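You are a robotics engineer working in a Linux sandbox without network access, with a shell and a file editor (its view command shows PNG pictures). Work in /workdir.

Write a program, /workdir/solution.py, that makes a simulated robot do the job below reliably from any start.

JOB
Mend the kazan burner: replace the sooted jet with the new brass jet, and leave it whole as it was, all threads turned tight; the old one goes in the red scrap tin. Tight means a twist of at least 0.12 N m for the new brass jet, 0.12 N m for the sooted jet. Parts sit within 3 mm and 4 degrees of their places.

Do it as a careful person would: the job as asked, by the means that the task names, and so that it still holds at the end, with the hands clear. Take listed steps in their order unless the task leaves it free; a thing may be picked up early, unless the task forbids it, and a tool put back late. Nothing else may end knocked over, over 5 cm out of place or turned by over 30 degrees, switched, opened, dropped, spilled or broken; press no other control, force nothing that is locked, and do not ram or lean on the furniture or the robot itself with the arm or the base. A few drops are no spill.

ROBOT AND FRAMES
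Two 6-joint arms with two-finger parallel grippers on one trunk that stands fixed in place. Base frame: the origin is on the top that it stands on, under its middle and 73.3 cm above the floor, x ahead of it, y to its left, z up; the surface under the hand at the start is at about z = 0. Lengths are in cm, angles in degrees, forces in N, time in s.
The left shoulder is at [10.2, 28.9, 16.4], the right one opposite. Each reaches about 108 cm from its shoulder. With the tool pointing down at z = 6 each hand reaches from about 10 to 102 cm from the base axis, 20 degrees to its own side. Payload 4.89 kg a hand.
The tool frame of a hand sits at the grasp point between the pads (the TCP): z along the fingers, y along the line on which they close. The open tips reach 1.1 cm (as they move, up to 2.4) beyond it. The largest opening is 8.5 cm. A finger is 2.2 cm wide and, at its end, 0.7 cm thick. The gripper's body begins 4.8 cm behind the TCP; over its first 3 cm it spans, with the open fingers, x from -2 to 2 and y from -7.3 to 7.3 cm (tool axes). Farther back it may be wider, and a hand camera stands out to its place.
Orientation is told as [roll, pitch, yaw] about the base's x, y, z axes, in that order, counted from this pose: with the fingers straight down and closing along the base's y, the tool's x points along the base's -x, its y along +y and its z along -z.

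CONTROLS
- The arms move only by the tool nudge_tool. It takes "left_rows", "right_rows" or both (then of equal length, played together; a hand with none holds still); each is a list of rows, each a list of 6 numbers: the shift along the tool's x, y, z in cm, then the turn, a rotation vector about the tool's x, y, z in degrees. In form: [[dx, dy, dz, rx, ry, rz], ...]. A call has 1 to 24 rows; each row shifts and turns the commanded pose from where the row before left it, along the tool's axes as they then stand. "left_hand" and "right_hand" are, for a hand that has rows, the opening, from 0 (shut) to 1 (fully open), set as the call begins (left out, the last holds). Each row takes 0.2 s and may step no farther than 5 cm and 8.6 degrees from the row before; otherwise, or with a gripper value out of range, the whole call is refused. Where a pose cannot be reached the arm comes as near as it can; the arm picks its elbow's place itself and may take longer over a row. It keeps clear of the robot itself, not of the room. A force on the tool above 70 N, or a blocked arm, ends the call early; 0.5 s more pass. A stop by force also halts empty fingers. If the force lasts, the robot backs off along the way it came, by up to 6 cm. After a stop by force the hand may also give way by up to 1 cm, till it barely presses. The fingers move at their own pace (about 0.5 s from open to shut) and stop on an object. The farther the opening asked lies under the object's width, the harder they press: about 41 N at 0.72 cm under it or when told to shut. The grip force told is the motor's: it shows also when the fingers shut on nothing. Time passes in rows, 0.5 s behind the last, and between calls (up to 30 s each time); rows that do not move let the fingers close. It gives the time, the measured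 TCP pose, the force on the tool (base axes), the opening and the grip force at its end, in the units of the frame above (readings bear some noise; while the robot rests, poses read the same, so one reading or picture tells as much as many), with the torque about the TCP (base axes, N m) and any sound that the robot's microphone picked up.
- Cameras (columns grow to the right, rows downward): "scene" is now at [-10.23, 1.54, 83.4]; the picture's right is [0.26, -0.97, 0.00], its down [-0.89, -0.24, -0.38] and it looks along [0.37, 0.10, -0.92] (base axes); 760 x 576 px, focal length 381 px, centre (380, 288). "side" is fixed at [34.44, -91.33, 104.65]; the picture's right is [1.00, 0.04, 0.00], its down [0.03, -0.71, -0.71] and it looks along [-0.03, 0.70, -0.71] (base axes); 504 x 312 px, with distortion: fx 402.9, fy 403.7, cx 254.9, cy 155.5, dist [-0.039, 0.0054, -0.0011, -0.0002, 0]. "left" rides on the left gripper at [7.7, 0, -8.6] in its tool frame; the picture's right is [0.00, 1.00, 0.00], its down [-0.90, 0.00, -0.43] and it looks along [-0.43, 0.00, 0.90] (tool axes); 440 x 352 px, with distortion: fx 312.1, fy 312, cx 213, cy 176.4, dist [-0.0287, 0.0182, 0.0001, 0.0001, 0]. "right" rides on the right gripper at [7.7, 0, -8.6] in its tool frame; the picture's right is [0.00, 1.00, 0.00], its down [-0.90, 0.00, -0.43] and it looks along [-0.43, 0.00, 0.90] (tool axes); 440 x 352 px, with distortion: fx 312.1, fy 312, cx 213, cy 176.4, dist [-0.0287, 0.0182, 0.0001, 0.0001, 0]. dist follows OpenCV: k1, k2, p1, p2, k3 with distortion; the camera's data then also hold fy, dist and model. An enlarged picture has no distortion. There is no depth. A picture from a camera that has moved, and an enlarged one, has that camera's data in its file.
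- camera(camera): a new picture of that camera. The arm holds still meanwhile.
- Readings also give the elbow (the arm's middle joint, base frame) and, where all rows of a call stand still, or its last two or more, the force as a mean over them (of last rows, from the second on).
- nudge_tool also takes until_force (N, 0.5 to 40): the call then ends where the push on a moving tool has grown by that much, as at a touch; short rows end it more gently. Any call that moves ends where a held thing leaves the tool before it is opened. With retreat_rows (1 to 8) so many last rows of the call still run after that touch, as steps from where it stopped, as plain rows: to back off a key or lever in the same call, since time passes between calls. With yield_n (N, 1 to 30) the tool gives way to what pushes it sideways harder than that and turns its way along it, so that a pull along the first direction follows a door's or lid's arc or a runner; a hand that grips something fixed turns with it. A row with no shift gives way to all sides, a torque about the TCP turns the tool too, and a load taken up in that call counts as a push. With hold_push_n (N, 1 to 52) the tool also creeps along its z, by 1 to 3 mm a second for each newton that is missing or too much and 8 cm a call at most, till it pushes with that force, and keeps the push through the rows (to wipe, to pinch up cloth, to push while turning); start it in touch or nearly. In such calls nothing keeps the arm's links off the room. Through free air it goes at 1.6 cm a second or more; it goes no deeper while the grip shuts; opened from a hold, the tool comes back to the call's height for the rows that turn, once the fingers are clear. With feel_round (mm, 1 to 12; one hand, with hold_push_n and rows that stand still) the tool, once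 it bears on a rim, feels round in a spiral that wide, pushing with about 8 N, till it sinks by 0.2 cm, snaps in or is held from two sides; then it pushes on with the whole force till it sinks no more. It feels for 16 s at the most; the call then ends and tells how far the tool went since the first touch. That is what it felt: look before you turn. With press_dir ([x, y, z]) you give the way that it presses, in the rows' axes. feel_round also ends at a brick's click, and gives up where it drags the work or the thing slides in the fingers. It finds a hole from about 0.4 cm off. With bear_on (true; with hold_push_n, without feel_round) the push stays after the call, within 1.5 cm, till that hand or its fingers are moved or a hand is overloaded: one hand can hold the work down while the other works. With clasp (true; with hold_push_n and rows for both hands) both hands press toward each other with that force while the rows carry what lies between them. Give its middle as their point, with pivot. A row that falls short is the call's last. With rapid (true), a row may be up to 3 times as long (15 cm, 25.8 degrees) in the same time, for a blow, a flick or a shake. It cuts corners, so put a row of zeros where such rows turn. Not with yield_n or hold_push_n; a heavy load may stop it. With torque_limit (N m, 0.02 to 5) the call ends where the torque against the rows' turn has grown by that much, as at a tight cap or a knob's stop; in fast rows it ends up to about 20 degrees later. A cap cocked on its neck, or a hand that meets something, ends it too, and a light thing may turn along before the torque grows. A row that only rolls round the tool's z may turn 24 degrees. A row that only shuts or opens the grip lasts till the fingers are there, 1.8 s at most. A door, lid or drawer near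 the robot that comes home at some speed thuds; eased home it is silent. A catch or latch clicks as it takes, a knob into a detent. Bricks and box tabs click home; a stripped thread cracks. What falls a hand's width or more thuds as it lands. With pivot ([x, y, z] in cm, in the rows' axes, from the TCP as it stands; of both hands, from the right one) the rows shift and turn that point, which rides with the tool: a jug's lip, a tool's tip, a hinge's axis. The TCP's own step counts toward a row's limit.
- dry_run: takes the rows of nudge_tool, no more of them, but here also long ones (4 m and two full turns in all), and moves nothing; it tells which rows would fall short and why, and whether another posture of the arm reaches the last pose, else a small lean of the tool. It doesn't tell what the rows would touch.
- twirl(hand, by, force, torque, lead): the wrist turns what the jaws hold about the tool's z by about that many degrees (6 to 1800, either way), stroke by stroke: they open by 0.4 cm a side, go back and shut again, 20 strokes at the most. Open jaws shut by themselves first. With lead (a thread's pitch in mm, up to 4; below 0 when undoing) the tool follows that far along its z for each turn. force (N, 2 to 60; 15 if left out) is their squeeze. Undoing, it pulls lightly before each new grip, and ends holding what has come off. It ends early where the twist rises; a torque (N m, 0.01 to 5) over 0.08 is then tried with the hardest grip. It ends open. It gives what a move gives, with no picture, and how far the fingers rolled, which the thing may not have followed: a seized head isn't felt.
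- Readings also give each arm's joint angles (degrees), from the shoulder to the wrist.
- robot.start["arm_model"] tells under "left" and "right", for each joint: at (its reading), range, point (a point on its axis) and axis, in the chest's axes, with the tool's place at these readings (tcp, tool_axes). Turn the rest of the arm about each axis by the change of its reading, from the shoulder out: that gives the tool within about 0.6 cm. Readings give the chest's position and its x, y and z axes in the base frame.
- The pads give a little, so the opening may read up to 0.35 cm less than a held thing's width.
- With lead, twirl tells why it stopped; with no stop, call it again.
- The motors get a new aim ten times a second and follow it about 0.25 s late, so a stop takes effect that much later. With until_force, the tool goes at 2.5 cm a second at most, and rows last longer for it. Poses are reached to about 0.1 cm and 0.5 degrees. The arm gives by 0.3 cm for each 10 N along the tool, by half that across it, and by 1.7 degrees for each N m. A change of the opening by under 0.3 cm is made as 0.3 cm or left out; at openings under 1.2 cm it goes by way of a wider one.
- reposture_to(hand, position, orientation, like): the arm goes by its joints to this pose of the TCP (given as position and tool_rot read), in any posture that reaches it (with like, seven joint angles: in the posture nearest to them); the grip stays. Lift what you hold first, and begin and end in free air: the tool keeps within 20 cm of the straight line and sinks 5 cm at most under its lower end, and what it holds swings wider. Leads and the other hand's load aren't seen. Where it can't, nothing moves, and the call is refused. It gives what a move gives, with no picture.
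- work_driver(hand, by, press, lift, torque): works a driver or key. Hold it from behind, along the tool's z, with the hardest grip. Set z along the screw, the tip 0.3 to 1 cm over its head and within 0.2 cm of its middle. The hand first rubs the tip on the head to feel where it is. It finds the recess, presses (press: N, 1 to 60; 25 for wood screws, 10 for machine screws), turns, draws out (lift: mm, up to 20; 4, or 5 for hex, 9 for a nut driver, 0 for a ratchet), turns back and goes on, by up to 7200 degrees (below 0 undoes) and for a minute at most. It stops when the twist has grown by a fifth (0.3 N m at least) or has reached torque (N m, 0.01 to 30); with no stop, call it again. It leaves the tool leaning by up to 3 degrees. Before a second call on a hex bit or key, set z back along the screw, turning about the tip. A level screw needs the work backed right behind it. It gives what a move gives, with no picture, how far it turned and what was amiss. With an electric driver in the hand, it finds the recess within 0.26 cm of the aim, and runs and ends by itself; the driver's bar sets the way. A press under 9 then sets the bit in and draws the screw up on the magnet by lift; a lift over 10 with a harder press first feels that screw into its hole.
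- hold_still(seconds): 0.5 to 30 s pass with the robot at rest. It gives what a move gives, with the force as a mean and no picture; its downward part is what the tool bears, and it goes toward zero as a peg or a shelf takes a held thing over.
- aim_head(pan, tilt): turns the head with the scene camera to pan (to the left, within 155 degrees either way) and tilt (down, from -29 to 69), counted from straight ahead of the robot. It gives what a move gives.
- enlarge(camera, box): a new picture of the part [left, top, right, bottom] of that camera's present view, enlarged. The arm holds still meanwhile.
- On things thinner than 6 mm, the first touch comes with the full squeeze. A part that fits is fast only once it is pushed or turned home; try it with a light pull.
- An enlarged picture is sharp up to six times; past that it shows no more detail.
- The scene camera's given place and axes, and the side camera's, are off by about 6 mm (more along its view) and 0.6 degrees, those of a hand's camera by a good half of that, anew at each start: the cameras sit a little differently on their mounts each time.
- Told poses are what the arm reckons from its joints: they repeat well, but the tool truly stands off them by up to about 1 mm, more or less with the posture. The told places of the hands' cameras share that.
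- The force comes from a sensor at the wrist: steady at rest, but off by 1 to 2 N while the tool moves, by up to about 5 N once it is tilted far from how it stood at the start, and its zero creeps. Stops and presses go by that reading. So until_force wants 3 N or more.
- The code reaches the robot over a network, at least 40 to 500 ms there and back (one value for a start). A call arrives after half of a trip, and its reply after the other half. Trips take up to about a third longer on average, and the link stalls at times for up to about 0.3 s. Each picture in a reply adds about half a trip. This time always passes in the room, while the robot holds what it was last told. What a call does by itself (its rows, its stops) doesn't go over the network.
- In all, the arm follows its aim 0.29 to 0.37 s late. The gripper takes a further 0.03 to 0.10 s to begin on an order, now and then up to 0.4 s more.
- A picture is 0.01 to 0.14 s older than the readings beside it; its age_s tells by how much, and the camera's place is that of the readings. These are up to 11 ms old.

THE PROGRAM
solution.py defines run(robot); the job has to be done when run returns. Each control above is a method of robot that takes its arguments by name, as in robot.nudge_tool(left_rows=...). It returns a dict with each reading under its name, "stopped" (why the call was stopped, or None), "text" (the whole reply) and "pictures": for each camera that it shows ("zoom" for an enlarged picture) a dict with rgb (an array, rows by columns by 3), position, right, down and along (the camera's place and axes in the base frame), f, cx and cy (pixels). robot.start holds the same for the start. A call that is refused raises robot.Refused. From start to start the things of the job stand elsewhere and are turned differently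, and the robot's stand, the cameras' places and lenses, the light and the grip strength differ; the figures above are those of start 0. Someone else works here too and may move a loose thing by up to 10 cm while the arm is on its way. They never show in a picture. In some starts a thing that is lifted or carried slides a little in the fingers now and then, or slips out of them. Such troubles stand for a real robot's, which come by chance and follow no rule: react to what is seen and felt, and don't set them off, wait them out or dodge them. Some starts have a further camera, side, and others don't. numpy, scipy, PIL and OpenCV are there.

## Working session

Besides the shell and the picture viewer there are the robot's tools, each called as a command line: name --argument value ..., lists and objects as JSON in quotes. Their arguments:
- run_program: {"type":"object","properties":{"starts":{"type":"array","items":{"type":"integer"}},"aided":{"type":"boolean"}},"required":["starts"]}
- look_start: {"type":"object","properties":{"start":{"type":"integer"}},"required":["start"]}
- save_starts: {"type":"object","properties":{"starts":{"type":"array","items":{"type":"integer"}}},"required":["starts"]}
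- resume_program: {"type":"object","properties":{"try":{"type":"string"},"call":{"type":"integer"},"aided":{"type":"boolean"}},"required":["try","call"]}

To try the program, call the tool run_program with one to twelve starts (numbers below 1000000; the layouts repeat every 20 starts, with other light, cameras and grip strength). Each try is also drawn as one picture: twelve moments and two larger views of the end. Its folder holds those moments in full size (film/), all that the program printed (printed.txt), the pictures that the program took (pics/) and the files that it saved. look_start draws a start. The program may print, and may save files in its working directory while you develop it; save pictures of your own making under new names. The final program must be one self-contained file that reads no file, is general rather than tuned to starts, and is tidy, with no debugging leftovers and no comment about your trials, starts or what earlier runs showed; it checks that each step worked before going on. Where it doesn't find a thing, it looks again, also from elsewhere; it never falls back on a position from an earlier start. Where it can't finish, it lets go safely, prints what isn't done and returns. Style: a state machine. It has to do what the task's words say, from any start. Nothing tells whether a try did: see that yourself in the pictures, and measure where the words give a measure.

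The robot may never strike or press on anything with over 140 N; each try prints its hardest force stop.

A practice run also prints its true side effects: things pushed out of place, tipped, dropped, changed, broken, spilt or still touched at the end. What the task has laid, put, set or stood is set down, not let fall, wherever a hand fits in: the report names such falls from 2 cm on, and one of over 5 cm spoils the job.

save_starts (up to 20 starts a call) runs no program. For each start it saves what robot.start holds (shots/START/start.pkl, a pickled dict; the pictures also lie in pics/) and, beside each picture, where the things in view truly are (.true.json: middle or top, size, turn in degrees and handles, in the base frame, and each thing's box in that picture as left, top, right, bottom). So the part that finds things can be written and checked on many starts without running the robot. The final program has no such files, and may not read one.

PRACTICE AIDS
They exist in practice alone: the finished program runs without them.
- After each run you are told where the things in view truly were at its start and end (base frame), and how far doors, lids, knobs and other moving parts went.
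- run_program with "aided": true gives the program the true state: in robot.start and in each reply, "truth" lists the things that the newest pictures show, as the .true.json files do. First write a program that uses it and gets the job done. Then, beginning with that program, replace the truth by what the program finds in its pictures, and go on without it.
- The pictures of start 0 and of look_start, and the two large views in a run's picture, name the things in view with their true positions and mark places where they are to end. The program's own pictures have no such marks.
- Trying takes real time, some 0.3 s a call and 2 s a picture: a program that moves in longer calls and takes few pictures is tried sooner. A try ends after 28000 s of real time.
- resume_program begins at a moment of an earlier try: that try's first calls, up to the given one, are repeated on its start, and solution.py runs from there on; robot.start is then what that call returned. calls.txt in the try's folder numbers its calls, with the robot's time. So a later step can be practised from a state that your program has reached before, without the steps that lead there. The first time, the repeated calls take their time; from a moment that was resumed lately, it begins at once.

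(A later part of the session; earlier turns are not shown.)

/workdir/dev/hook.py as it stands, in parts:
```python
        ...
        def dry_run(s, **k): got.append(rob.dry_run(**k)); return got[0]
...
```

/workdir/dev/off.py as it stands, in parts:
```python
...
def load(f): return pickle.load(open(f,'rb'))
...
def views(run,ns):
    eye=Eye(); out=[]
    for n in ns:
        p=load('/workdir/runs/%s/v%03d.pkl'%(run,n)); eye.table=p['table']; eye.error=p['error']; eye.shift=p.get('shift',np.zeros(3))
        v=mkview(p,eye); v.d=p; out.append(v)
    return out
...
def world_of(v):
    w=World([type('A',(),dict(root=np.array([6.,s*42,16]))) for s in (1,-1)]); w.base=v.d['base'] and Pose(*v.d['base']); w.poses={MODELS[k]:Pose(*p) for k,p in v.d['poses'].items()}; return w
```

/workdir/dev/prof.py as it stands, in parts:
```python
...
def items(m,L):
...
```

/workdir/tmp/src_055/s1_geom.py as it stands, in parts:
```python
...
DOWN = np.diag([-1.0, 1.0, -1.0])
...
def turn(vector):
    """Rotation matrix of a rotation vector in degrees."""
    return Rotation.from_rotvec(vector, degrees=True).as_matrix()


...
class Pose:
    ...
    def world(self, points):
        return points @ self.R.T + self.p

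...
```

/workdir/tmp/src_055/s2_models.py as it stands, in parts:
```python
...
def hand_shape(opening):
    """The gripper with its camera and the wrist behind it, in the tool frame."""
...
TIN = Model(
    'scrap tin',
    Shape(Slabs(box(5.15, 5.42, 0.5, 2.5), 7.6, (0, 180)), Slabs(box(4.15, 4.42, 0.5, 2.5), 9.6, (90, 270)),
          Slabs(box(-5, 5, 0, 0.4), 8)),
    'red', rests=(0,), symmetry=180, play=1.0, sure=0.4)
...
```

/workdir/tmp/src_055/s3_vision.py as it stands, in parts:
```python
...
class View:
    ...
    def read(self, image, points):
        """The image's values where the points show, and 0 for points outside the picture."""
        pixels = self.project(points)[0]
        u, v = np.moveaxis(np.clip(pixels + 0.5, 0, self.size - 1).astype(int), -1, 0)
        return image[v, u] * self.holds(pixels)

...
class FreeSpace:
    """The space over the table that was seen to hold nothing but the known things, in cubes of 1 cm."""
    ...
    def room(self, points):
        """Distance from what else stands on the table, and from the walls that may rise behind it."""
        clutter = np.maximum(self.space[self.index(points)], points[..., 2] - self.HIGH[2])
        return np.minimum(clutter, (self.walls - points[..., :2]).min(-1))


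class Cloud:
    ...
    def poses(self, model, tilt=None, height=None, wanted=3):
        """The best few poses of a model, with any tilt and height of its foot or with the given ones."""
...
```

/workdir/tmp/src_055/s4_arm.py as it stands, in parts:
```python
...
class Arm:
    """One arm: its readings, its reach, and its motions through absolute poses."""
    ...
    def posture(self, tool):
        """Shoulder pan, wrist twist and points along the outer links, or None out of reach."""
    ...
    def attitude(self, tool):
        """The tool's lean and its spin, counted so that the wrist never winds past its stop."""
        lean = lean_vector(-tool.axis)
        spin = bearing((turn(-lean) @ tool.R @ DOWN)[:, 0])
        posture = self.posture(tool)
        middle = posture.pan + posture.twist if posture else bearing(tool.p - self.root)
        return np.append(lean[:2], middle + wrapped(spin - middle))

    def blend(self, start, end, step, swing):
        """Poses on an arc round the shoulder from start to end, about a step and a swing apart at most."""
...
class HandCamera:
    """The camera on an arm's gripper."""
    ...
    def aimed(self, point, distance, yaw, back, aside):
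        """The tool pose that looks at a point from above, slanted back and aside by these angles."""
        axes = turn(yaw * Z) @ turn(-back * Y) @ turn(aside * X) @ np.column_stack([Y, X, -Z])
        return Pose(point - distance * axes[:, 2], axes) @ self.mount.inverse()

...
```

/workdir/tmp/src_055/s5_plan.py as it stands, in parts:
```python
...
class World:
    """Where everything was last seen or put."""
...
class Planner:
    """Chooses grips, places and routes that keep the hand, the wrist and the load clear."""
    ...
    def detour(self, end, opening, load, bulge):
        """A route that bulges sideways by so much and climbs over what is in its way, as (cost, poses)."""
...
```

```bash
cd /workdir; cat src/s7_job.py | head -420
```

```text
# ------------------------------------------------------------------------------------- the job

THREAD_PITCH = 1.25
TIGHT = 0.25
PROOF = 0.17


class GiveUp(Exception):
    """The job cannot be carried on."""


class Job:
    """The state machine. Each state is a method that returns the next state, or None at the end."""
    MOST_STEPS, MOST_TRIES, MOST_TURNS, LENIENCY = 900, 12, 4, 0.13

    def __init__(self, robot):
        arms = [Arm(robot, side) for side in ('left', 'right')]
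        self.world, self.views = World(arms), []
        self.scout, self.helper = (Scout(arm, self.world) for arm in arms)
        self.arm, self.planner = self.scout.arm, self.scout.planner
        self.thing = self.goal = self.way = self.grip = None
        self.doubted, self.fresh, self.last_seen, self.tries = [], set(), {}, Counter()
        self.fallen, self.jet_tight = set(), False

    def run(self):
        state = self.make_room
        try:
            for _ in range(self.MOST_STEPS):
                state = state()
                if state is None:
                    return
            raise GiveUp('too many steps')
        except Exception as reason:
            self.give_up(reason)

    # ---- helpers

    def count_try(self, what):
        self.tries[self.thing, what] += 1
        if self.tries[self.thing, what] > self.MOST_TRIES:
            raise GiveUp(f'{self.thing.name}: no success with "{what}"')
        return self.tries[self.thing, what]

    def doubt(self, *models):
        self.doubted += models

    def refresh(self, *models):
        """The state that looks at the first of these not seen since the hand last touched anything, or None."""
        for model in models:
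            if model not in self.fresh:
                self.thing = model
                return self.locate
        return None

    def errand(self):
        """The next thing to handle and what to do with it, or None when all is done."""
        world = self.world
        if not self.jet_tight:
            order = STACK[::-1]
            if not world.on_stud(NEW_JET):
                order.insert(len(order) if NEW_JET in world.near(world.base.p, 11) else 0, NEW_JET)
            for model in order:
                if not world.standing(model):
                    return model, TABLE
            if world.on_stud(OLD_JET):
                return OLD_JET, LOOSEN
        if not world.in_tin(OLD_JET) or OLD_JET in self.fallen:
            return OLD_JET, IN_TIN
        if not self.jet_tight:
            return NEW_JET, TIGHTEN if world.on_stud(NEW_JET) else SEAT
        for level, part in enumerate(STACK):
            if not world.seated(part) or part in self.fallen:
                for upper in reversed(STACK[level + 1:]):
                    if not world.standing(upper):
                        return upper, TABLE
                return part, SEAT if world.poses[part].tilt < 15 else TABLE
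        return None

    def take_hold(self, grip, pick):
        """Comes down onto a thing, feeling for it, and tells whether the fingers got round it."""
        self.fresh.clear()
        back = self.planner.standoff(pick)
        if self.scout.travel(back + 2 * Z, grip.opening):
            return False
        stop = self.arm.follow([back], 0.5, until_force=6) or self.arm.follow([pick], 0.5, until_force=4)
        if stop is None or (stop == TOUCHED and length(self.arm.tool.p - pick.p) < 0.35):
            return True
        self.arm.follow([back, back + 3 * Z], 1.0)
        return False

    def let_go(self, opening, leeway=0.0):
        self.grip = None
        self.arm.set_fingers(opening)
        self.arm.follow([self.planner.standoff(self.arm.tool, leeway)], 0.8)

    def hold_on_stud(self, rise):
        """Brings the open fingers round the jet on the stud, in line with its thread."""
        upright = self.world.seat(self.thing) + rise * Z
        for _, grip in self.planner.picks(self.thing, upright, self.thing.straight_grips)[:1]:
            if self.take_hold(grip, upright @ grip.tool):
                return grip
        self.doubt(self.thing)
        return None

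    def holding(self):
        return abs(self.arm.opening - self.grip.width) < 0.6

    # ---- states that find things

    def make_room(self):
        """The right arm looks over its half of the table, and then swings out of the way."""
        right = self.helper.arm
        self.arm.rise(0, 40, 8.5)
        right.rise(0, 40, 8.5)
        self.views = self.helper.overview()
        self.helper.travel(Pose(right.root * [1, 1, 0] + 58 * heading(-140) + 40 * Z, turn(-140 * Z) @ DOWN))
        return self.survey

    def survey(self):
        """Finds the burner from above."""
        scout = self.scout
        for places in (None, scout.SECOND_LOOK):
            self.views += scout.overview(places)
            ring = scout.find_ring(self.views)
            if ring and scout.calibrate(ring):
                return self.map_table
        raise GiveUp('the burner was not found')

    def map_table(self):
        """Finds the tin and the new jet from above, and maps the table that is free of unknown things."""
        scout, world, views = self.scout, self.world, self.views
        self.thing = TIN
        while not (tins := scout.sightings(TIN, views)):
            self.count_try('search')
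            views = scout.overview() + scout.overview(scout.SECOND_LOOK)
            self.views = self.views + views
        world.poses[TIN] = tins[0].pose
        world.free = FreeSpace(self.views, world.bodies())
        self.last_seen[NEW_JET] = world.base
        for seen in scout.sightings(NEW_JET, views)[:1]:
            world.poses[NEW_JET] = seen.pose
            world.free = FreeSpace(self.views, world.bodies())
        world.free.carve(scout.look_back())
        self.doubt(TIN, NEW_JET)
        return self.choose

    def locate(self):
        """Looks at the thing where it was last known to be."""
        thing = self.thing
        if thing in self.world.poses:
            if self.scout.examine(thing, self.world.poses[thing], self.LENIENCY):
                return self.found
            self.last_seen[thing] = self.world.poses.pop(thing)
        return self.search

    def search(self):
        """Seeks a lost thing round where it was, and then over the whole table."""
        failures = self.count_try('search') - 1
        leniency = self.LENIENCY * min(1, failures / 3)
        seen = self.scout.seek(self.thing, self.last_seen[self.thing], failures % 2, leniency)
        return self.found if seen else self.search

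    def found(self):
        self.fresh.add(self.thing)
        self.doubted = [model for model in self.doubted if model is not self.thing]
        self.tries[self.thing, 'search'] = 0
        going_back = self.thing is HEAD and self.jet_tight and self.world.poses[HEAD].tilt < 5
        return self.read_ports if going_back and self.tries[HEAD, SEAT] < self.MOST_TURNS else self.choose

    def read_ports(self):
        """Only its air ports tell whether the head is turned as it was."""
        self.scout.read_ports()
        return self.choose

    # ---- states that decide

    def choose(self):
        """Looks at whatever is in doubt and in sight, then at what the next errand needs, and takes that up."""
        self.thing = next((model for model in self.doubted if not self.world.hidden(model)), None)
        if self.thing:
            return self.locate
        errand = self.errand()
        if errand is None:
            return self.refresh(RING, CAP, TIN, OLD_JET) or self.finish
        self.thing = self.world.topmost(errand[0])
        self.goal = errand[1] if self.thing is errand[0] else TABLE
        needed = [TIN, OLD_JET] if self.thing is OLD_JET else [self.thing]
        return self.refresh(*needed) or self.begin

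    def begin(self):
        self.count_try(self.goal)
        return {LOOSEN: self.loosen, TIGHTEN: self.tighten}.get(self.goal, self.plan)

    def plan(self):
        """Picks a place for the errand, and a grip unless the thing is held already."""
        self.way = self.planner.way(self.thing, self.goal, self.grip)
        if self.way:
            return self.carry if self.grip else self.grasp
        if self.goal != TABLE:
            self.planner.blocked.append((self.world.poses[self.thing].p * [1, 1, 0], 3.0))
            self.goal = TABLE
            return self.plan
        if self.grip:
            raise GiveUp(f'no place for the {self.thing.name}')
        return self.drag

    # ---- states that move things

    def grasp(self):
        grip = self.way.grip
        if self.take_hold(grip, self.way.pick):
            if abs(self.arm.set_fingers(0) - grip.width) < 0.35:
                self.grip = grip
                rise = (self.arm.tool.p - self.way.pick.p)[2]
                self.way = self.way._replace(place=self.way.place + rise * Z)
                return self.carry
            self.let_go(grip.opening)
        self.planner.failed[grip.tool] += 1
        self.doubt(self.thing)
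        return self.choose

    def drag(self):
        """No grip fits round the thing: the fingertips draw it a little toward open space."""
        self.count_try('drag')
        self.fallen.discard(self.thing)
        self.fresh.clear()
        for tool, shift in self.planner.drags(self.thing):
            if self.scout.travel(self.planner.standoff(tool), 0) is None:
                if self.arm.follow([tool + 0.5 * Z, tool + -0.6 * Z], 0.3, until_force=4) == TOUCHED:
                    self.arm.follow([None] * 4 + [self.arm.tool + shift], 0.2, hold_push_n=11)
                self.arm.follow([self.planner.standoff(self.arm.tool) + 0.5 * Z], 0.8)
                break
        self.doubt(self.thing, *self.world.near(self.world.poses[self.thing].p, 3))
        return self.choose

    def carry(self):
        """Takes the thing, low and over nothing, to just above its place."""
        route = self.planner.route(self.way.place, self.grip.width, (self.thing, self.grip))
        stop = (self.arm.follow(route, 1.8) or self.arm.settle(route[-1])) if route else SHORT
        if stop == LOST or not self.holding():
            return self.dropped
        return self.divert if stop else self.set_down

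    def set_down(self):
        """Lowers the thing until its place bears it, and feels for its seat where it meets a rim."""
        way, threaded = self.way, self.goal == SEAT and self.thing is NEW_JET
        stop = self.arm.follow([way.place + -0.8 * Z], 0.22, until_force=8 if self.thing in STACK else 4)
        sank = False
        if stop == TOUCHED and self.goal == SEAT and (threaded or self.arm.tool.p[2] > way.place.p[2] + 0.55):
            sank = self.arm.feel_round()
        if stop == LOST or not self.holding():
            return self.dropped
        early = self.arm.tool.p[2] - way.place.p[2]
        if threaded:
            return self.start_thread if sank and early < 1.1 else self.divert
        if early > 1.0 and self.count_try('place') % 2:
            return self.divert
        leeway = self.thing.leeway(way.target)
        self.let_go(way.grip.opening, leeway)
        self.world.poses[self.thing] = self.thing.toppled(way.target) if leeway else way.target
        self.fallen.discard(self.thing)
        if self.goal != TABLE or stop != TOUCHED or abs(early) > 0.3 or leeway:
            self.doubt(self.thing)
        return self.choose

    def divert(self):
        """Something is in the way of the held thing: it goes elsewhere on the table for now."""
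        self.count_try('divert')
        place = self.way.target.p * [1, 1, 0]
        self.planner.blocked.append((place, 3.0))
        self.doubt(self.thing, *self.world.near(place, 15))
        self.arm.rise(2)
        self.goal = TABLE
        return self.plan

    def dropped(self):
        """The thing has left the fingers: it, and whatever it may have hit, must be found anew."""
        landing = self.world.landing(self.thing, self.arm.tool @ self.grip.tool.inverse())
        self.arm.rise(10, opening=self.grip.opening)
        self.grip = None
        self.world.poses.pop(self.thing)
        self.last_seen[self.thing] = landing
        self.fallen.add(self.thing)
        self.tries[self.thing, self.goal] -= 1
        self.count_try('hold')
        self.doubt(self.thing, *self.world.near(landing.p, 14))
        return self.choose

    # ---- states that turn the jets

    def loosen(self):
        """Unscrews the old jet until a light pull lifts it, and keeps hold of it."""
        grip = self.hold_on_stud(0)
        if grip is None:
            return self.choose
        for attempt, torque in enumerate((0.6, 0.3, 0.3, 0.6)):
            self.arm.twirl(by=-1800, lead=-THREAD_PITCH, force=30, torque=torque)
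            if attempt == 0:
                self.scout.true_up(self.arm.tool.p)
            self.arm.set_fingers(0)
            if self.arm.follow([self.arm.tool + Z], 0.25, until_force=12) in (None, LOST):
                self.grip, self.goal = grip, IN_TIN
                return self.plan if self.holding() else self.dropped
        self.let_go(grip.opening)
        self.doubt(OLD_JET)
        return self.choose

    def start_thread(self):
        """Turns the new jet under a light push until it has taken the thread."""
        self.arm.play([[0.0, 0.0, 0.0, 0.0, 0.0, 12.0]] * 5, hold_push_n=5, torque_limit=0.3)
        self.arm.twirl(by=500, lead=THREAD_PITCH, force=20, torque=TIGHT)
        self.let_go(self.way.grip.opening)
        self.world.poses[NEW_JET] = self.way.target + 0.2 * Z
        self.doubt(NEW_JET)
        return self.choose

    def tighten(self):
        """Screws the new jet home, and proves it by a twist with a hard grip."""
        grip = self.hold_on_stud(0.3)
        if grip is None:
            return self.choose
        if 'rose' in self.arm.twirl(by=1500, lead=THREAD_PITCH, force=20, torque=TIGHT):
            self.arm.set_fingers(0)
            self.jet_tight = self.arm.play([[0.0, 0.0, 0.0, 0.0, 0.0, 0.4]] * 15, torque_limit=PROOF) == TWISTED
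        self.let_go(grip.opening)
        self.world.poses[NEW_JET] = self.world.seat(NEW_JET)
        self.doubt(NEW_JET)
        return self.choose

    # ---- last states

    def finish(self):
        self.arm.rise(0, 38)
        print('The burner is whole again with the new jet tight, and the old jet is in the tin.')

    def give_up(self, reason):
        """Sets down what is held, clears the hand and tells what is left undone."""
        world = self.world
        if self.grip:
            self.arm.follow([self.arm.tool + -self.arm.tool.p[2] * Z], 0.5, until_force=8)
            self.let_go(self.grip.opening)
            world.poses.pop(self.thing, None)
        self.arm.rise(0, 38)
        undone = [] if self.jet_tight else ['the new jet is not tight on the burner']
        if not world.in_tin(OLD_JET):
            undone.append('the old jet is not in the tin')
        undone += [f'the {part.name} is not in its place' for part in STACK
                   if world.base and not (part in world.poses and world.seated(part))]
        print(f'Stopped ({reason}). Not done: {"; ".join(undone) or "the last check"}.')


def run(robot):
    Job(robot).run()
```

```bash
cd /workdir; cat src/s7_job.py | tail -n +421; cat dev/hook.py; sed -n 285,320p runs/058_start205/calls.txt | cut -c1-200; cat runs/058_start205/printed.txt
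```

```text
# ---- development hook (not part of the final program)
import pickle, time, traceback
_LOG = open('log.txt', 'w')
_N = [0]
_J = [None]
_TN = {'support ring': 'kazan support ring', 'flame ring': 'brass flame ring', 'scrap tin': 'red scrap tin'}
_TRUTH = {}
def _log(*a): print(*a, file=_LOG, flush=True)
def _v(v): return '(' + ' '.join('%.2f' % x for x in v) + ')'
def _sp(p): return '%s t%.1f y%.0f' % (_v(p.p), p.tilt, p.yaw)
def _st(p): return '%s l%.1f s%.0f' % (_v(p.p), 180 - p.tilt, _J[0].arm.attitude(p)[2])
def _wrap(cls, name, fn):
    old = getattr(cls, name)
    def new(self, *a, **k): return fn(old, self, *a, **k)
    new.__name__ = name
    setattr(cls, name, new)
def _state(old, job):
    t = time.process_time(); r = old(job)
    _log('%5.0f %-11s %-14s %-9s cpu%.1f' % (job.arm.reading['time_s'], old.__name__, job.thing.name if job.thing else '', job.goal or '', time.process_time() - t),
         ('lean %d pick %s place %s' % (job.way.grip.lean, _st(job.way.pick), _sp(job.way.target)) if old.__name__ == 'plan' and job.way else ''),
         ('w %.2f z %.2f' % (job.arm.opening, job.arm.tool.p[2]) if old.__name__ in ('grasp', 'carry') else ''))
    return r
for _n in STATES if 'STATES' in globals() else [n for n, f in vars(Job).items() if callable(f) and f.__code__.co_argcount == 1 and n not in ('run', 'choose', 'found', 'begin', 'refresh', 'errand', 'hold_on_stud', 'doubt', 'holding')]:
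    _wrap(Job, _n, _state)
def _play(old, arm, rows, *a, **k):
    r = old(arm, rows, *a, **k)
    if r or 'feel_round' in k: _log('        stop', r, _st(arm.tool), 'w', arm.opening, 'F', arm.read('ft_force'), 'Tz', arm.read('torque')[2], arm.reading['stopped'][:60] if r in (BLOCKED, TWISTED) else '')
    if arm.reading.get('sound'): _log('        sound', arm.reading['sound'])
    return r
_wrap(Arm, 'play', _play)
def _follow(old, arm, poses, *a, **k):
    r = old(arm, poses, *a, **k)
    if r == SHORT: _log('        short', _st(arm.tool), 'want', _st([p for p in poses if p is not None][-1]), arm.read('joint angles'))
    return r
_wrap(Arm, 'follow', _follow)
def _twirl(old, arm, **k):
    r = old(arm, **k); _log('        twirl', k, '->', r[:50], arm.reading.get('fingers rolled'), _st(arm.tool), arm.opening); return r
_wrap(Arm, 'twirl', _twirl)
def _reaches(old, arm, poses):
    rob = arm.robot; got = []
    class P:
        def dry_run(s, **k): got.append(rob.dry_run(**k)); return got[0]
    arm.robot = P()
    try: r = old(arm, poses)
    finally: arm.robot = rob
    if not r: _log('        unreachable', _st(poses[-1]), got[0]['text'][:330].replace('\n', ' '))
    return r
_wrap(Arm, 'reaches', _reaches)
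def _shoot(old, cam, *a):
    rob = cam.arm.robot; got = []
    class P:
        def enlarge(s, **k): got.append(rob.enlarge(**k)); return got[0]
    cam.arm.robot = P()
    try: v = old(cam, *a)
    finally: cam.arm.robot = rob
    for t in got[0].get('truth', []): _TRUTH[t['name']] = t
    w = _J[0].world
    v.n = _N[0]; _N[0] += 1
    pickle.dump(dict(got[0]['pictures']['zoom'], tcp=(cam.arm.tool.p, cam.arm.tool.R), w=round(cam.arm.opening, 1), truth=got[0].get('truth'),
                     error=cam.eye.error, shift=cam.eye.shift.copy(), table=cam.eye.table, thing=_J[0].thing and _J[0].thing.name, base=w.base and (w.base.p, w.base.R),
                     poses={m.name: (p.p, p.R) for m, p in w.poses.items()}), open('v%03d.pkl' % v.n, 'wb'))
    return v
_wrap(HandCamera, 'shoot', _shoot)
_FITS = []
def _sightings(old, scout, *a, **k):
    _FITS[:] = old(scout, *a, **k); return list(_FITS)
_wrap(Scout, 'sightings', _sightings)
def _examine(old, scout, model, *a, **k):
    n = _N[0]; _FITS.clear(); r = old(scout, model, *a, **k)
    t = _TRUTH.get(_TN.get(model.name, model.name)); b = _FITS[0] if _FITS else None
    err = _v(scout.world.body(model).middle - t['centre']) if r and t else ''
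    rival = next((s for s in _FITS if s.pose.axis @ b.pose.axis < .9), None)
    _log('        seen v%d-%d' % (n, _N[0] - 1), model.name, r, b and '%s ag %.2f su %.2f' % (_sp(b.pose), b.agreement, b.support), 'err', err, t and 'true t%s y%s' % (t['tilt'], t['yaw']),
         rival and 'rival t%.0f su %.2f' % (rival.pose.tilt, rival.support) or '')
    return r
_wrap(Scout, 'examine', _examine)
def _ports(old, scout):
    n, before = _N[0], scout.world.poses[HEAD]; old(scout); t = _TRUTH.get('burner head')
    _log('        ports v%d-%d assumed %.1f read %.1f true %s' % (n, _N[0] - 1, before.yaw, scout.world.poses[HEAD].yaw, t and t['yaw']))
_wrap(Scout, 'read_ports', _ports)
def _cal(old, scout, *a):
    r = old(scout, *a); e = scout.camera.eye.error
    _log('        base', r and _sp(scout.world.base), 'eye', _v(e[:3]), _v(np.degrees(e[3:]))); return r
_wrap(Scout, 'calibrate', _cal)
def _give(old, job, reason):
    _log('give_up', repr(reason), traceback.format_exc()[-900:] if not isinstance(reason, GiveUp) else ''); return old(job, reason)
_wrap(Job, 'give_up', _give)
def run(robot):
    job = _J[0] = Job(robot)
    try: job.run()
    except Exception: _log(traceback.format_exc()); print(traceback.format_exc()[-600:])
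    if job.world.free: pickle.dump(vars(job.world.free), open('free.pkl', 'wb'))
285 532.9 s nudge_tool
286 535.9 s nudge_tool
287 537.2 s nudge_tool
288 539.0 s nudge_tool
289 539.3 s dry_run
290 542.3 s nudge_tool
291 543.5 s nudge_tool
292 543.6 s enlarge
293 544.6 s dry_run
294 550.3 s nudge_tool
295 551.2 s nudge_tool
296 552.4 s nudge_tool
297 552.6 s enlarge
298 560.0 s dry_run
299 560.4 s dry_run
300 566.2 s nudge_tool
301 567.7 s nudge_tool
302 569.3 s nudge_tool
303 571.7 s nudge_tool
304 573.8 s nudge_tool
305 579.4 s dry_run
306 585.0 s nudge_tool
307 590.0 s nudge_tool
308 591.2 s nudge_tool
309 594.1 s nudge_tool
310 596.0 s nudge_tool
311 599.8 s nudge_tool
312 600.0 s dry_run
313 600.2 s dry_run
314 600.4 s dry_run
315 600.6 s dry_run
316 600.9 s dry_run
317 601.7 s dry_run
318 601.8 s dry_run
319 601.9 s dry_run
320 602.1 s dry_run
Stopped (flame cap: no success with "search"). Not done: the new jet is not tight on the burner; the old jet is not in the tin; the burner head is not in its place; the flame ring is not in its place; the flame cap is not in its place; the support ring is not in its place.
```

```bash
cd /workdir; cat build.sh; ls dev; cat > dev/x_stuck.py <<'EOF'

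def run(robot):
    arms = [Arm(robot, side) for side in ('left', 'right')]
    arm = arms[0]
    t = arm.tool
    print('tool', t.p, 180 - t.tilt, arm.attitude(t), arm.read('joint angles'), arm.read('elbow'), arm.opening, arm.posture(t) and arm.posture(t)[:2])
    print('R', t.R.round(2))
    def dr(name, poses):
        rows = arm.rows([t] + poses)
        print(name, '->', robot.dry_run(left_rows=rows)['text'][:700].replace('\n', ' '))
    dr('still', [t])
    dr('up', [t + k * Z for k in (1, 2, 4, 8, 12, 20, 30)])
    cam = HandCamera(arm)
    end = cam.aimed(np.array([43.2, -16.5, 0]), 24, 0, 16, 20)
    dr('blend', arm.blend(t, end, 4, 8)[1:])
    up = t + 12 * Z
    dr('upblend', [up] + arm.blend(up, end + 12 * Z, 4, 8)[1:])
    print(robot.start['text'][:1500])
EOF
./build.sh x_stuck
```

```text
#!/bin/bash
# build.sh [dev files...]: the program, with development files appended if any are named
cd /workdir; cat src/s*.py > solution.py; for f in "$@"; do cat dev/$f.py >> solution.py; done; python3 -m py_compile solution.py
drop.py
e1.py
e10.py
e11.py
e12.py
e13.py
e14.py
e15.py
e2.py
e3.py
e4.py
e5.py
e6.py
e7.py
e8.py
e9.py
hook.py
lib0.py
mkresume.py
mont.py
off.py
pr.sh
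prof.py
reach.py
rect.py
sheet.py
stat.py
sub.py
sum.sh
t1.py
t10.py
t11.py
t12.py
t2.py
t3.py
t4.py
t5.py
t6.py
t7.py
t8.py
t9.py
why.py
x_drag.py
x_feel.py
x_map.py
x_near.py
x_ports.py
x_ring.py
x_survey.py
```

resume_program --try "058_start205" --call 311 --aided true

```text
start 205: the program crashed; ended at 600 s after 2 calls; force stops 0; side effects: gorelka cap is still touched; picture: runs/059_start205/film.png
truly, at the start (base frame, cm): burner head middle [37.0, 15.0, 6.9], turned -90.0 degrees; brass flame ring middle [37.0, 15.0, 10.9], turned -90.0 degrees; flame cap middle [37.0, 15.0, 11.8], turned -90.0 degrees; kazan support ring middle [37.0, 15.0, 13.5], turned -90.0 degrees; new brass jet middle [13.4, 4.7, 1.2], turned 82.0 degrees; gorelka scrap top [30.4, -10.1, 0.4], turned 175.0 degrees; leaflet middle [64.3, -15.6, 13.3], turned -85.0 degrees; red scrap tin middle [30.4, -10.1, 1.3], turned 175.0 degrees
truly, at the end (base frame, cm): burner head middle [60.0, 32.1, 3.9], turned -90.0 degrees; brass flame ring middle [42.0, 46.1, 0.9], turned -89.0 degrees; flame cap middle [42.9, -16.7, 2.7], turned 97.0 degrees; kazan support ring middle [63.9, 57.9, 1.7], turned -90.0 degrees; new brass jet middle [34.0, 66.1, 1.5], turned -48.0 degrees; sooted jet middle [37.0, 15.0, 6.1], turned -90.0 degrees; gorelka scrap top [30.4, -10.1, 0.4], turned 175.0 degrees; red scrap tin middle [30.4, -10.1, 1.3], turned 175.0 degrees; leaflet middle [64.3, -15.6, 13.3], turned -85.0 degrees
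tool [ 36.16 -20.23   5.12] 70.10028430926123 [  60.69696955  -35.07032574 -119.9104529 ] [ 67.9  69.5   0.   34.2  44.2 137.9 -23.5] [20.3   4.81 31.31] 5.04 (np.float64(-67.90782285774358), np.float64(-23.516336107494205))
R [[ 0.17  0.87  0.47]
 [ 0.3  -0.5   0.81]
 [ 0.94  0.   -0.34]]
still -> every row is in reach
up -> left hand would fall short: row 7 (row 7: joint 3 at its end (1 is at the shoulder); short by 10.1 cm and 0.0 degrees; no clear posture reaches the last pose from here; it does with the tool turned by [-5.0, -9.0, -28.0] degrees about the base axes)
Traceback (most recent call last):
  File "solution.py", line 1834, in run
    cam = HandCamera(arm)
  File "solution.py", line 898, in __init__
    picture = arm.robot.start['pictures'][arm.side]
              ~~~~~~~~~~~~~~~~~~~~~~~~~~~^^^^^^^^^^
KeyError: 'left'
```

```bash
cd /workdir; cat > dev/x_stuck.py <<'EOF'

def run(robot):
    arms = [Arm(robot, side) for side in ('left', 'right')]
    arm = arms[0]
    t = arm.tool
    print({k: robot.start['arm_model']['left'][k] for k in ('range',)})
    def dr(name, poses):
        rows = arm.rows([t] + poses)
        print(name, '->', robot.dry_run(left_rows=rows)['text'][:400].replace('\n', ' '))
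    dr('up', [t + k * Z for k in range(1, 24)])
    down = Pose(t.p + 12 * Z, turn(-60 * Z) @ DOWN)
    dr('blend', arm.blend(t, down, 4, 8)[1:])
    for h in (3, 6, 10):
        up = t + h * Z
        dr('upblend%d' % h, [up] + arm.blend(up, down + 10 * Z, 4, 8)[1:])
        print([arm.posture(t + k * Z) is not None for k in range(0, 30, 2)])
EOF
./build.sh x_stuck; cat dev/mkresume.py; cat dev/sum.sh
```

```text
"""mkresume.py RUN VIEW 'python statements on job' : solution.py that takes up the job from the state saved with that view"""
import sys,pickle,zlib,base64,subprocess,numpy as np
run,n,code=sys.argv[1],int(sys.argv[2]),sys.argv[3]
d=pickle.load(open('/workdir/runs/%s/v%03d.pkl'%(run,n),'rb')); d={k:d[k] for k in('error','shift','table','base','poses')}
f=pickle.load(open('/workdir/runs/%s/free.pkl'%run,'rb')); d['free']={k:(np.minimum(v,20).astype('f2') if v.ndim>1 else v) for k,v in f.items()}
subprocess.run(['/workdir/build.sh','hook']+sys.argv[4:])
open('/workdir/solution.py','a').write('''
_STATE = %r
def _start(job):
    import zlib, base64
    d = pickle.loads(zlib.decompress(base64.b64decode(_STATE))); w = job.world; eye = job.scout.camera.eye
    eye.error, eye.shift, eye.table = d['error'], d['shift'], d['table']
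    M = {m.name: m for m in (*STACK, NEW_JET, OLD_JET, TIN)}
    w.base = Pose(*d['base']); w.poses = {M[k]: Pose(*p) for k, p in d['poses'].items()}
    w.free = FreeSpace.__new__(FreeSpace); vars(w.free).update({k: v.astype(float) for k, v in d['free'].items()})
    for m in M.values(): job.last_seen[m] = w.base
    job.arm.rise(8)
    %s
    return job.choose
Job.make_room = _start
_run = run
def run(robot):
    robot.start['pictures'] = {s: robot.camera(camera=s)['pictures'][s] for s in ('left', 'right')}
    _run(robot)
'''%(base64.b64encode(zlib.compress(pickle.dumps(d))).decode(),code))
#!/bin/bash
# short digest of the logs of a run: only what is not routine
for d in $(ls -d /workdir/runs/$1_start* | sort -t t -k4 -n); do echo "== $(basename $d) $(tail -1 $d/log.txt | cut -c1-40) plans $(grep -c ' plan ' $d/log.txt)"; grep -n -E "SLID|DROP|lost|blocked|short|False|divert|search|drag|Traceback|Error|sound|give_up|escape" $d/log.txt | sed 's/  */ /g' | awk '{k=$2 $3; if (k!=p) print; p=k}' | head -${3:-14} | cut -c1-${2:-110}; done
```

resume_program --try "058_start205" --call 311 --aided true

```text
start 205: the program ran to its end; ended at 600 s after 5 calls; force stops 0; side effects: gorelka cap is still touched; picture: runs/060_start205/film.png
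truly, at the start (base frame, cm): burner head middle [37.0, 15.0, 6.9], turned -90.0 degrees; brass flame ring middle [37.0, 15.0, 10.9], turned -90.0 degrees; flame cap middle [37.0, 15.0, 11.8], turned -90.0 degrees; kazan support ring middle [37.0, 15.0, 13.5], turned -90.0 degrees; new brass jet middle [13.4, 4.7, 1.2], turned 82.0 degrees; gorelka scrap top [30.4, -10.1, 0.4], turned 175.0 degrees; leaflet middle [64.3, -15.6, 13.3], turned -85.0 degrees; red scrap tin middle [30.4, -10.1, 1.3], turned 175.0 degrees
truly, at the end (base frame, cm): burner head middle [60.0, 32.1, 3.9], turned -90.0 degrees; brass flame ring middle [42.0, 46.1, 0.9], turned -89.0 degrees; flame cap middle [42.9, -16.7, 2.7], turned 97.0 degrees; kazan support ring middle [63.9, 57.9, 1.7], turned -90.0 degrees; new brass jet middle [34.0, 66.1, 1.5], turned -48.0 degrees; sooted jet middle [37.0, 15.0, 6.1], turned -90.0 degrees; red scrap tin middle [30.4, -10.1, 1.3], turned 175.0 degrees; leaflet middle [64.3, -15.6, 13.3], turned -85.0 degrees
{'range': [[-170.0, 170.0], [-95.0, 112.0], [0.0, 0.0], [2.0, 164.0], [-66.0, 273.0], [-170.0, 170.0], [-175.0, 175.0]]}
up -> left hand would fall short: row 21, 23 (row 21: joint 3 at its end (1 is at the shoulder); short by 1.1 cm and 0.0 degrees; no clear posture reaches the last pose from here; it does with the tool turned by [-5.0, -9.0, -28.0] degrees about the base axes)
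blend -> every row is in reach
upblend3 -> every row is in reach
[True, True, True, True, True, True, True, True, False, False, False, False, False, False, False]
upblend6 -> every row is in reach
[True, True, True, True, True, True, True, True, False, False, False, False, False, False, False]
upblend10 -> every row is in reach
[True, True, True, True, True, True, True, True, False, False, False, False, False, False, False]
```

```bash
cd /workdir; ./build.sh hook; cat dev/off.py; sed -n 1,200p src/s3_vision.py | grep -n "class FreeSpace"; grep -n "class FreeSpace" -A95 src/s3_vision.py
```

```text
import sys,pickle,glob,time
sys.path.insert(0,'/workdir/dev')
for f in sorted(glob.glob('/workdir/src/s*.py')): exec(compile(open(f).read(),f,'exec'))
import rect as RC
def load(f): return pickle.load(open(f,'rb'))
def mkview(f,eye,w=8.5):
    p=load(f) if isinstance(f,str) else f
    if 'dist' in p and p['dist'] is not None and np.any(p['dist']):
        K=np.array([[p['f'],0,p['cx']],[0,p.get('fy',p['f']),p['cy']],[0,0,1]]); p=dict(p,rgb=cv2.undistort(p['rgb'],K,np.array(p['dist'])))
    v=View(p,eye,Body(hand_shape(p.get('w',w)),Pose(*p['tcp']))); v.rgb=p['rgb']; return v
def draw(v,items,g=.6,s=1,others=()):
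    im=cv2.resize((255*(v.rgb[...,::-1]/255.)**g).astype('u1'),None,fx=s,fy=s,interpolation=cv2.INTER_CUBIC)
    for shape,pose in items:
        pts,_,_,c=v.visible_edges(Body(shape,pose),list(others))
        for (a,b),k in zip(v.project(pose.world(pts))[0],c):
            cv2.circle(im,(int(((a+.5)*s-.5)*16),int(((b+.5)*s-.5)*16)),14,(0,255,0) if k else (255,0,255),-1,cv2.LINE_AA,4)
    return im
def grid(ims,cols,mw=1800):
    ims=[i if i.ndim==3 else np.dstack([np.uint8(np.clip(i,0,1)*255)]*3) for i in ims]
    RC.stack([ims[k:k+cols] for k in range(0,len(ims),cols)]); o=cv2.imread('/workdir/tmp/a.png')
    if o.shape[1]>mw: cv2.imwrite('/workdir/tmp/a.png',cv2.resize(o,None,fx=mw/o.shape[1],fy=mw/o.shape[1],interpolation=cv2.INTER_AREA))
def sp(s):
    p=s.pose if hasattr(s,'pose') else s
    return '%s tilt %.1f yaw %.1f'%(np.round(p.p,2),p.tilt,p.yaw)+(' ag %.2f su %.2f'%s[1:3] if hasattr(s,'pose') else '')
def views(run,ns):
    eye=Eye(); out=[]
    for n in ns:
        p=load('/workdir/runs/%s/v%03d.pkl'%(run,n)); eye.table=p['table']; eye.error=p['error']; eye.shift=p.get('shift',np.zeros(3))
        v=mkview(p,eye); v.d=p; out.append(v)
    return out
TN={'support ring': 'kazan support ring', 'flame ring': 'brass flame ring', 'scrap tin': 'red scrap tin'}
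MODELS={m.name:m for m in (RING,CAP,FLAME_RING,HEAD,NEW_JET,OLD_JET,TIN)}
def truth(v,m): return next((t for t in v.d['truth'] or [] if t['name']==TN.get(m.name,m.name)),None)
def world_of(v):
    w=World([type('A',(),dict(root=np.array([6.,s*42,16]))) for s in (1,-1)]); w.base=v.d['base'] and Pose(*v.d['base']); w.poses={MODELS[k]:Pose(*p) for k,p in v.d['poses'].items()}; return w
219:class FreeSpace:
220-    """The space over the table that was seen to hold nothing but the known things, in cubes of 1 cm."""
221-    LOW, HIGH = np.array([-10, -70, 0]), np.array([100, 100, 29])
222-
223-    def __init__(self, views, bodies):
224-        cubes = lattice(self.LOW, self.HIGH, 1)
225-        self.clear = np.zeros(cubes.shape[:3], bool)
226-        self.carve(views)
227-        floor = ndimage.binary_opening(self.clear[:, :, 0], np.ones((3, 3))) | (nearest(bodies, cubes[:, :, 0]) < 2)
228-        patches = ndimage.label(floor)[0]
229-        floor = patches == np.bincount(patches[floor]).argmax()
230-        floor |= ndimage.binary_closing(floor, iterations=3)
231-        self.floor = ndimage.distance_transform_edt(floor) - ndimage.distance_transform_edt(~floor)
232-        self.walls = cubes[floor, 0].max(0)[:2]
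233-        self.clear[floor] = True
234-        self.carve([])
235-
236-    def carve(self, views):
237-        """Frees the space through which these views see the table."""
238-        cubes = lattice(self.LOW, self.HIGH, 1)
239-        for view in views:
240-            self.clear |= view.read(view.share['table'] * view.uncovered([], 0.1), cubes) > 0.5
241-        self.space = ndimage.distance_transform_edt(self.clear) - 0.5
242-
243-    def index(self, points):
244-        return tuple(np.moveaxis(np.clip(points - self.LOW + 0.5, 0, self.HIGH - self.LOW - 1).astype(int), -1, 0))
245-
246-    def bare(self, points):
247-        """How far places lie within the bare table, below 0 outside it."""
248-        return self.floor[self.index(points)[:2]]
249-
250-    def in_sight(self, view):
251-        """Which pixels of a view look down on the bare table, past all else that stands there."""
252-        rays = view.rays(np.mgrid[:view.size[1], :view.size[0]][::-1].reshape(2, -1).T)
253-        fall = rays / np.minimum(rays[:, 2:], -0.01)
254-        clear = self.bare(view.camera.p - fall * view.camera.p[2]) > 0
255-        for height in np.arange(4, min(self.HIGH[2] - 2, view.camera.p[2]), 4):
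256-            clear &= self.space[self.index(view.camera.p + fall * (height - view.camera.p[2]))] > 0
257-        return clear.reshape(view.size[::-1])
258-
259-    def room(self, points):
260-        """Distance from what else stands on the table, and from the walls that may rise behind it."""
261-        clutter = np.maximum(self.space[self.index(points)], points[..., 2] - self.HIGH[2])
262-        return np.minimum(clutter, (self.walls - points[..., :2]).min(-1))
263-
264-
265-class Cloud:
266-    """How strongly the pictures say that a colour fills each small cube of a box of space."""
267-    DULL = {'dark', 'grey', 'sooty'}
268-
269-    def __init__(self, colour, views, bodies, free, low, high, spurned=()):
270-        self.low, self.step = np.array(low, float), min(0.5, (high[0] - low[0]) / 40)
271-        cubes = lattice(low, high, self.step)
272-        alike = [body for body in bodies if body.colour == colour or {body.colour, colour} <= self.DULL]
273-        total, count = 0.0, 0.0
274-        for view in views:
275-            usable = view.uncovered(alike, 0.15) & (free.in_sight(view) if free else True)
276-            vote = np.where(usable, 2 * view.share[colour] - 1, -view.share['table'])
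277-            shown = view.read(view.depths(bodies, 0), cubes) > view.camera.local(cubes)[..., 2] - 0.5
278-            total, count = total + view.read(vote, cubes) * shown, count + view.read(usable, cubes) * shown
279-        self.value = total / np.maximum(count, np.clip(0.6 * len(views), 1.5, 2.5))
280-        likely = self.value > 0
281-        self.value[likely] -= 2 * (nearest(bodies, cubes[likely]) < -0.1)
282-        self.value[cubes[..., 2] < 0] = -1
283-        for place in spurned:
284-            self.value[length((cubes - place)[..., :2]) < 5] = -1
285-        self.seeds = cubes[self.value > max(0.2, 0.6 * self.value.max())]
286-
287-    def score(self, shape, places, axes):
288-        points = places[:, None] + np.einsum('nij,kj->nki', axes, shape.core)
289-        cubes = np.clip((points - self.low) / self.step + 0.5, 0, np.array(self.value.shape) - 1).astype(int)
290-        return self.value[cubes[..., 0], cubes[..., 1], cubes[..., 2]].mean(1)
291-
292-    def poses(self, model, tilt=None, height=None, wanted=3):
293-        """The best few poses of a model, with any tilt and height of its foot or with the given ones."""
294-        if not len(self.seeds):
295-            return []
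296-        shape, random, count = model.shape, np.random.default_rng(1), 15000
297-        if tilt is None:
298-            axes = turn(random.normal(0, 50, (count, 3)) * [1, 1, 3])
299-        else:
300-            axes = turn(random.uniform(0, 360, (count, 1)) * Z) @ turn(tilt * Y)
301-        freedom = [[1, 1, height is None], [tilt is None, tilt is None, 1]]
302-        inner = np.einsum('nij,nj->ni', axes, shape.core[random.integers(len(shape.core), size=count)])
303-        places = self.seeds[random.integers(len(self.seeds), size=count)] - inner
304-        if height is not None:
305-            places[:, 2] = height
306-        best = np.argsort(-self.score(shape, places, axes))[:60]
307-        places, axes = places[best], axes[best]
308-        for size in np.geomspace(2.4, 0.3, 10) * self.step:
309-            jitter = random.normal(0, size, (len(best), 30, 2, 3)) * freedom
310-            jitter[:, 0] = 0
311-            new_axes = turn(jitter[:, :, 1].reshape(-1, 3) * 45 / shape.radius) @ np.repeat(axes, 30, 0)
312-            new_places = ((places + axes @ shape.middle)[:, None] + jitter[:, :, 0]).reshape(-1, 3)
313-            new_places -= new_axes @ shape.middle
314-            scores = self.score(shape, new_places, new_axes).reshape(-1, 30)
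```

run_program --starts '[205]' --aided true

```text
start 205: the program ran to its end; ended at 1199 s after 575 calls; force stops 0; side effects: none; picture: runs/061_start205/film.png
truly, at the start (base frame, cm): burner head middle [37.0, 15.0, 6.9], turned -90.0 degrees; brass flame ring middle [37.0, 15.0, 10.9], turned -90.0 degrees; flame cap middle [37.0, 15.0, 11.8], turned -90.0 degrees; kazan support ring middle [37.0, 15.0, 13.5], turned -90.0 degrees; new brass jet middle [13.4, 4.7, 1.2], turned 82.0 degrees; gorelka scrap top [30.4, -10.1, 0.4], turned 175.0 degrees; leaflet middle [64.3, -15.6, 13.3], turned -85.0 degrees; red scrap tin middle [30.4, -10.1, 1.3], turned 175.0 degrees
truly, at the end (base frame, cm): burner head middle [37.0, 15.0, 6.9], turned -90.0 degrees; brass flame ring middle [37.0, 15.0, 10.9], turned -168.0 degrees; flame cap middle [37.0, 15.0, 11.8], turned -90.0 degrees; kazan support ring middle [37.0, 15.1, 13.5], turned -90.0 degrees; sooted jet middle [30.3, -10.0, 1.9], turned -21.0 degrees; gorelka scrap top [30.4, -10.1, 0.4], turned 175.0 degrees; red scrap tin middle [30.4, -10.1, 1.3], turned 175.0 degrees
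The burner is whole again with the new jet tight, and the old jet is in the tin.
```

```bash
cd /workdir; dev/sum.sh 061 170 30; ls runs/061_start205 | head -5; cat dev/t12.py | head -30
```

```text
== 061_start205  1198 finish                     its sea plans 14
11: seen v15-16 new brass jet False None err true t90 y153.0 
13: unreachable (6.09 -8.83 17.30) l21.1 s9 left hand would fall short: row 6, 7, 8, 9, 10, 11, 12 (row 6: the arm would meet the robot's body; short by 0.4 cm and 1.0 de
16: 179 search new brass jet the table cpu9.3 
106: stop lost (54.00 41.31 5.24) l0.2 s-0 w 0.0 F [-0.2 -0.8 -0.9] Tz -0.03 
111: 979 search flame ring its seat cpu7.2 
calls.txt
film
film.png
free.pkl
log.txt
"""offline: the new jet's carries in each layout, with the heights of their routes"""
exec(open('/workdir/dev/off.py').read())
import multiprocessing as mp,os
start=load('/workdir/shots/0/start.pkl')
class FakeArm(Arm):
    tool=None
    def reaches(s,poses): return all(s.posture(p) is not None for p in poses if p is not None)
class R: pass
R.start=start
lay={}
for f in sorted(glob.glob('/workdir/runs/0[45]*/free.pkl')):
    run=f.split('/')[-2]
    if run[:3]>='047' and run!='054_start111' and run[:3]!='053': lay[int(run.split('start')[1])%20]=run
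def one(k):
    run=lay[k]; n=next(n for n in range(11,30) if views(run,[n])[0].d['thing']=='new brass jet'); vs=views(run,[n,n+1]); v=vs[0]
    w=world_of(v); fs=FreeSpace.__new__(FreeSpace); vars(fs).update(load('/workdir/runs/%s/free.pkl'%run)); w.free=fs
    sc=Scout.__new__(Scout); sc.world=w; sc.look=lambda *a: list(vs); sc.examine(NEW_JET,w.poses[NEW_JET],.13)
    arm=FakeArm(R,'left'); pl=Planner(arm,w); out='%2d base %s jet %s'%(k,w.base.p[:2].round(),w.poses[NEW_JET].p[:2].round()); tot=0; t=time.time()
    for step in range(5):
        goal=SEAT if w.standing(NEW_JET) else TABLE
        if goal==SEAT:
            for m in (*STACK,OLD_JET): w.poses.pop(m)
        way=pl.way(NEW_JET,goal)
        if not way: out+=' NONE'; break
        arm.tool=way.pick; r=pl.route(way.place,way.grip.width,(NEW_JET,way.grip))
        if not r: out+=' NOROUTE'; break
        st=arm.steps(r,1.8); z=np.array([p.p[2] for p in st]); tot+=(z>8).sum()
        out+=' | %s t%.0f top %.0f n%d/%d'%(way.target.p[:2].round(),way.target.tilt,z.max(),(z>8).sum(),len(z))
        w.poses[NEW_JET]=way.target
        if goal==SEAT: break
```

```bash
cd /workdir; cat > dev/t13.py <<'EOF'
"""offline: routes out of a far, strongly leaned posture"""
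exec(open('/workdir/dev/off.py').read())
start=load('/workdir/shots/0/start.pkl')
class FakeArm(Arm):
    tool=None
    def reaches(s,poses): return all(s.posture(p) is not None for p in poses if p is not None)
class R: pass
R.start=start
run='061_start205'
v=views(run,[30])[0]; w=world_of(v); fs=FreeSpace.__new__(FreeSpace); vars(fs).update(load('/workdir/runs/%s/free.pkl'%run)); w.free=fs
arm=FakeArm(R,'left'); w.stands=World([arm,FakeArm(R,'right')]).stands; pl=Planner(arm,w); cam=HandCamera.__new__(HandCamera)
print({m.name:p.p.round(1) for m,p in w.poses.items()}, arm.root)
Rm=np.array([[0.17,0.87,0.47],[0.3,-0.5,0.81],[0.94,0,-0.34]]); Rm=Rotation.from_matrix(Rm).as_matrix()
arm.tool=Pose(np.array([36.16,-20.23,5.12]),Rm)
w.poses={TIN:w.poses[TIN]}
for end in (Pose(np.array([44,-12,18.]),turn(-50*Z)@DOWN),Pose(np.array([40,20,40.]),DOWN)):
    c,ps=pl.detour(end,8.5,None,0)
    print(c,[(p.p.round(0).tolist(),round(180-p.tilt),arm.posture(p) is not None) for p in ps if p is not None])
sk=hand_shape(8.5).skin
for dz in range(0,36,3):
    t=arm.tool+dz*Z; P=t.world(sk); r=w.room(P); print(dz,r.min().round(1),P[r.argmin()].round(0),fs.room(P).min().round(1))
print(sk.min(0),sk.max(0))
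im=np.dstack([fs.clear[:,:,k]*255 for k in (2,12,24)]).astype('u1'); cv2.imwrite('/workdir/tmp/a.png',cv2.resize(im[::-1,::-1],None,fx=5,fy=5,interpolation=0))
EOF
python3 dev/t13.py
```

```text
{'sooted jet': array([37. , 15. ,  4.6]), 'burner head': array([37., 15.,  3.]), 'flame ring': array([54., 58.,  0.]), 'flame cap': array([66., 16.,  0.]), 'support ring': array([34., 64.,  0.]), 'scrap tin': array([ 30.4, -10. ,   0. ]), 'new brass jet': array([66., 52.,  0.])} [ 5.9984 41.9988 16.41  ]
0 [([36.0, -20.0, 26.0], 70, False), ([37.0, -20.0, 26.0], 65, True), ([37.0, -19.0, 18.0], 60, True), ([38.0, -19.0, 18.0], 55, True), ([39.0, -18.0, 18.0], 50, True), ([39.0, -17.0, 18.0], 45, True), ([40.0, -17.0, 18.0], 40, True), ([40.0, -16.0, 18.0], 35, True), ([41.0, -16.0, 18.0], 30, True), ([41.0, -15.0, 18.0], 25, True), ([42.0, -14.0, 18.0], 20, True), ([42.0, -14.0, 18.0], 15, True), ([43.0, -13.0, 18.0], 10, True), ([43.0, -13.0, 18.0], 5, True), ([44.0, -12.0, 18.0], 0, True), ([44.0, -12.0, 18.0], 0, True)]
0 [([36.0, -20.0, 26.0], 70, False), ([37.0, -18.0, 26.0], 66, True), ([38.0, -16.0, 26.0], 63, True), ([39.0, -14.0, 26.0], 59, True), ([40.0, -11.0, 26.0], 55, True), ([41.0, -9.0, 26.0], 52, True), ([41.0, -7.0, 26.0], 48, True), ([42.0, -5.0, 26.0], 44, True), ([42.0, -2.0, 26.0], 40, True), ([42.0, -0.0, 26.0], 37, True), ([42.0, 2.0, 26.0], 33, True), ([42.0, 4.0, 27.0], 29, True), ([42.0, 6.0, 29.0], 26, True), ([42.0, 8.0, 31.0], 22, True), ([42.0, 10.0, 33.0], 18, True), ([42.0, 12.0, 34.0], 15, True), ([42.0, 14.0, 36.0], 11, True), ([41.0, 16.0, 38.0], 7, True), ([41.0, 18.0, 40.0], 4, True), ([40.0, 20.0, 40.0], 0, True), ([40.0, 20.0, 40.0], 0, True)]
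0 2.5 [ 26. -47.  15.] 2.5
3 2.5 [ 26. -47.  18.] 2.5
6 2.5 [ 26. -47.  21.] 2.5
9 2.5 [ 26. -47.  24.] 2.5
12 2.5 [ 26. -47.  27.] 2.5
15 2.5 [ 26. -47.  30.] 2.5
18 2.5 [ 25. -47.  31.] 2.5
21 3.5 [ 21. -46.  32.] 3.5
24 5.6 [ 25. -44.  35.] 5.6
27 7.5 [ 24. -42.  36.] 7.5
30 9.5 [ 25. -40.  38.] 9.5
33 11.7 [ 26. -38.  41.] 11.7
[ -5.3   -7.25 -30.  ] [9.9  7.25 1.09]
```

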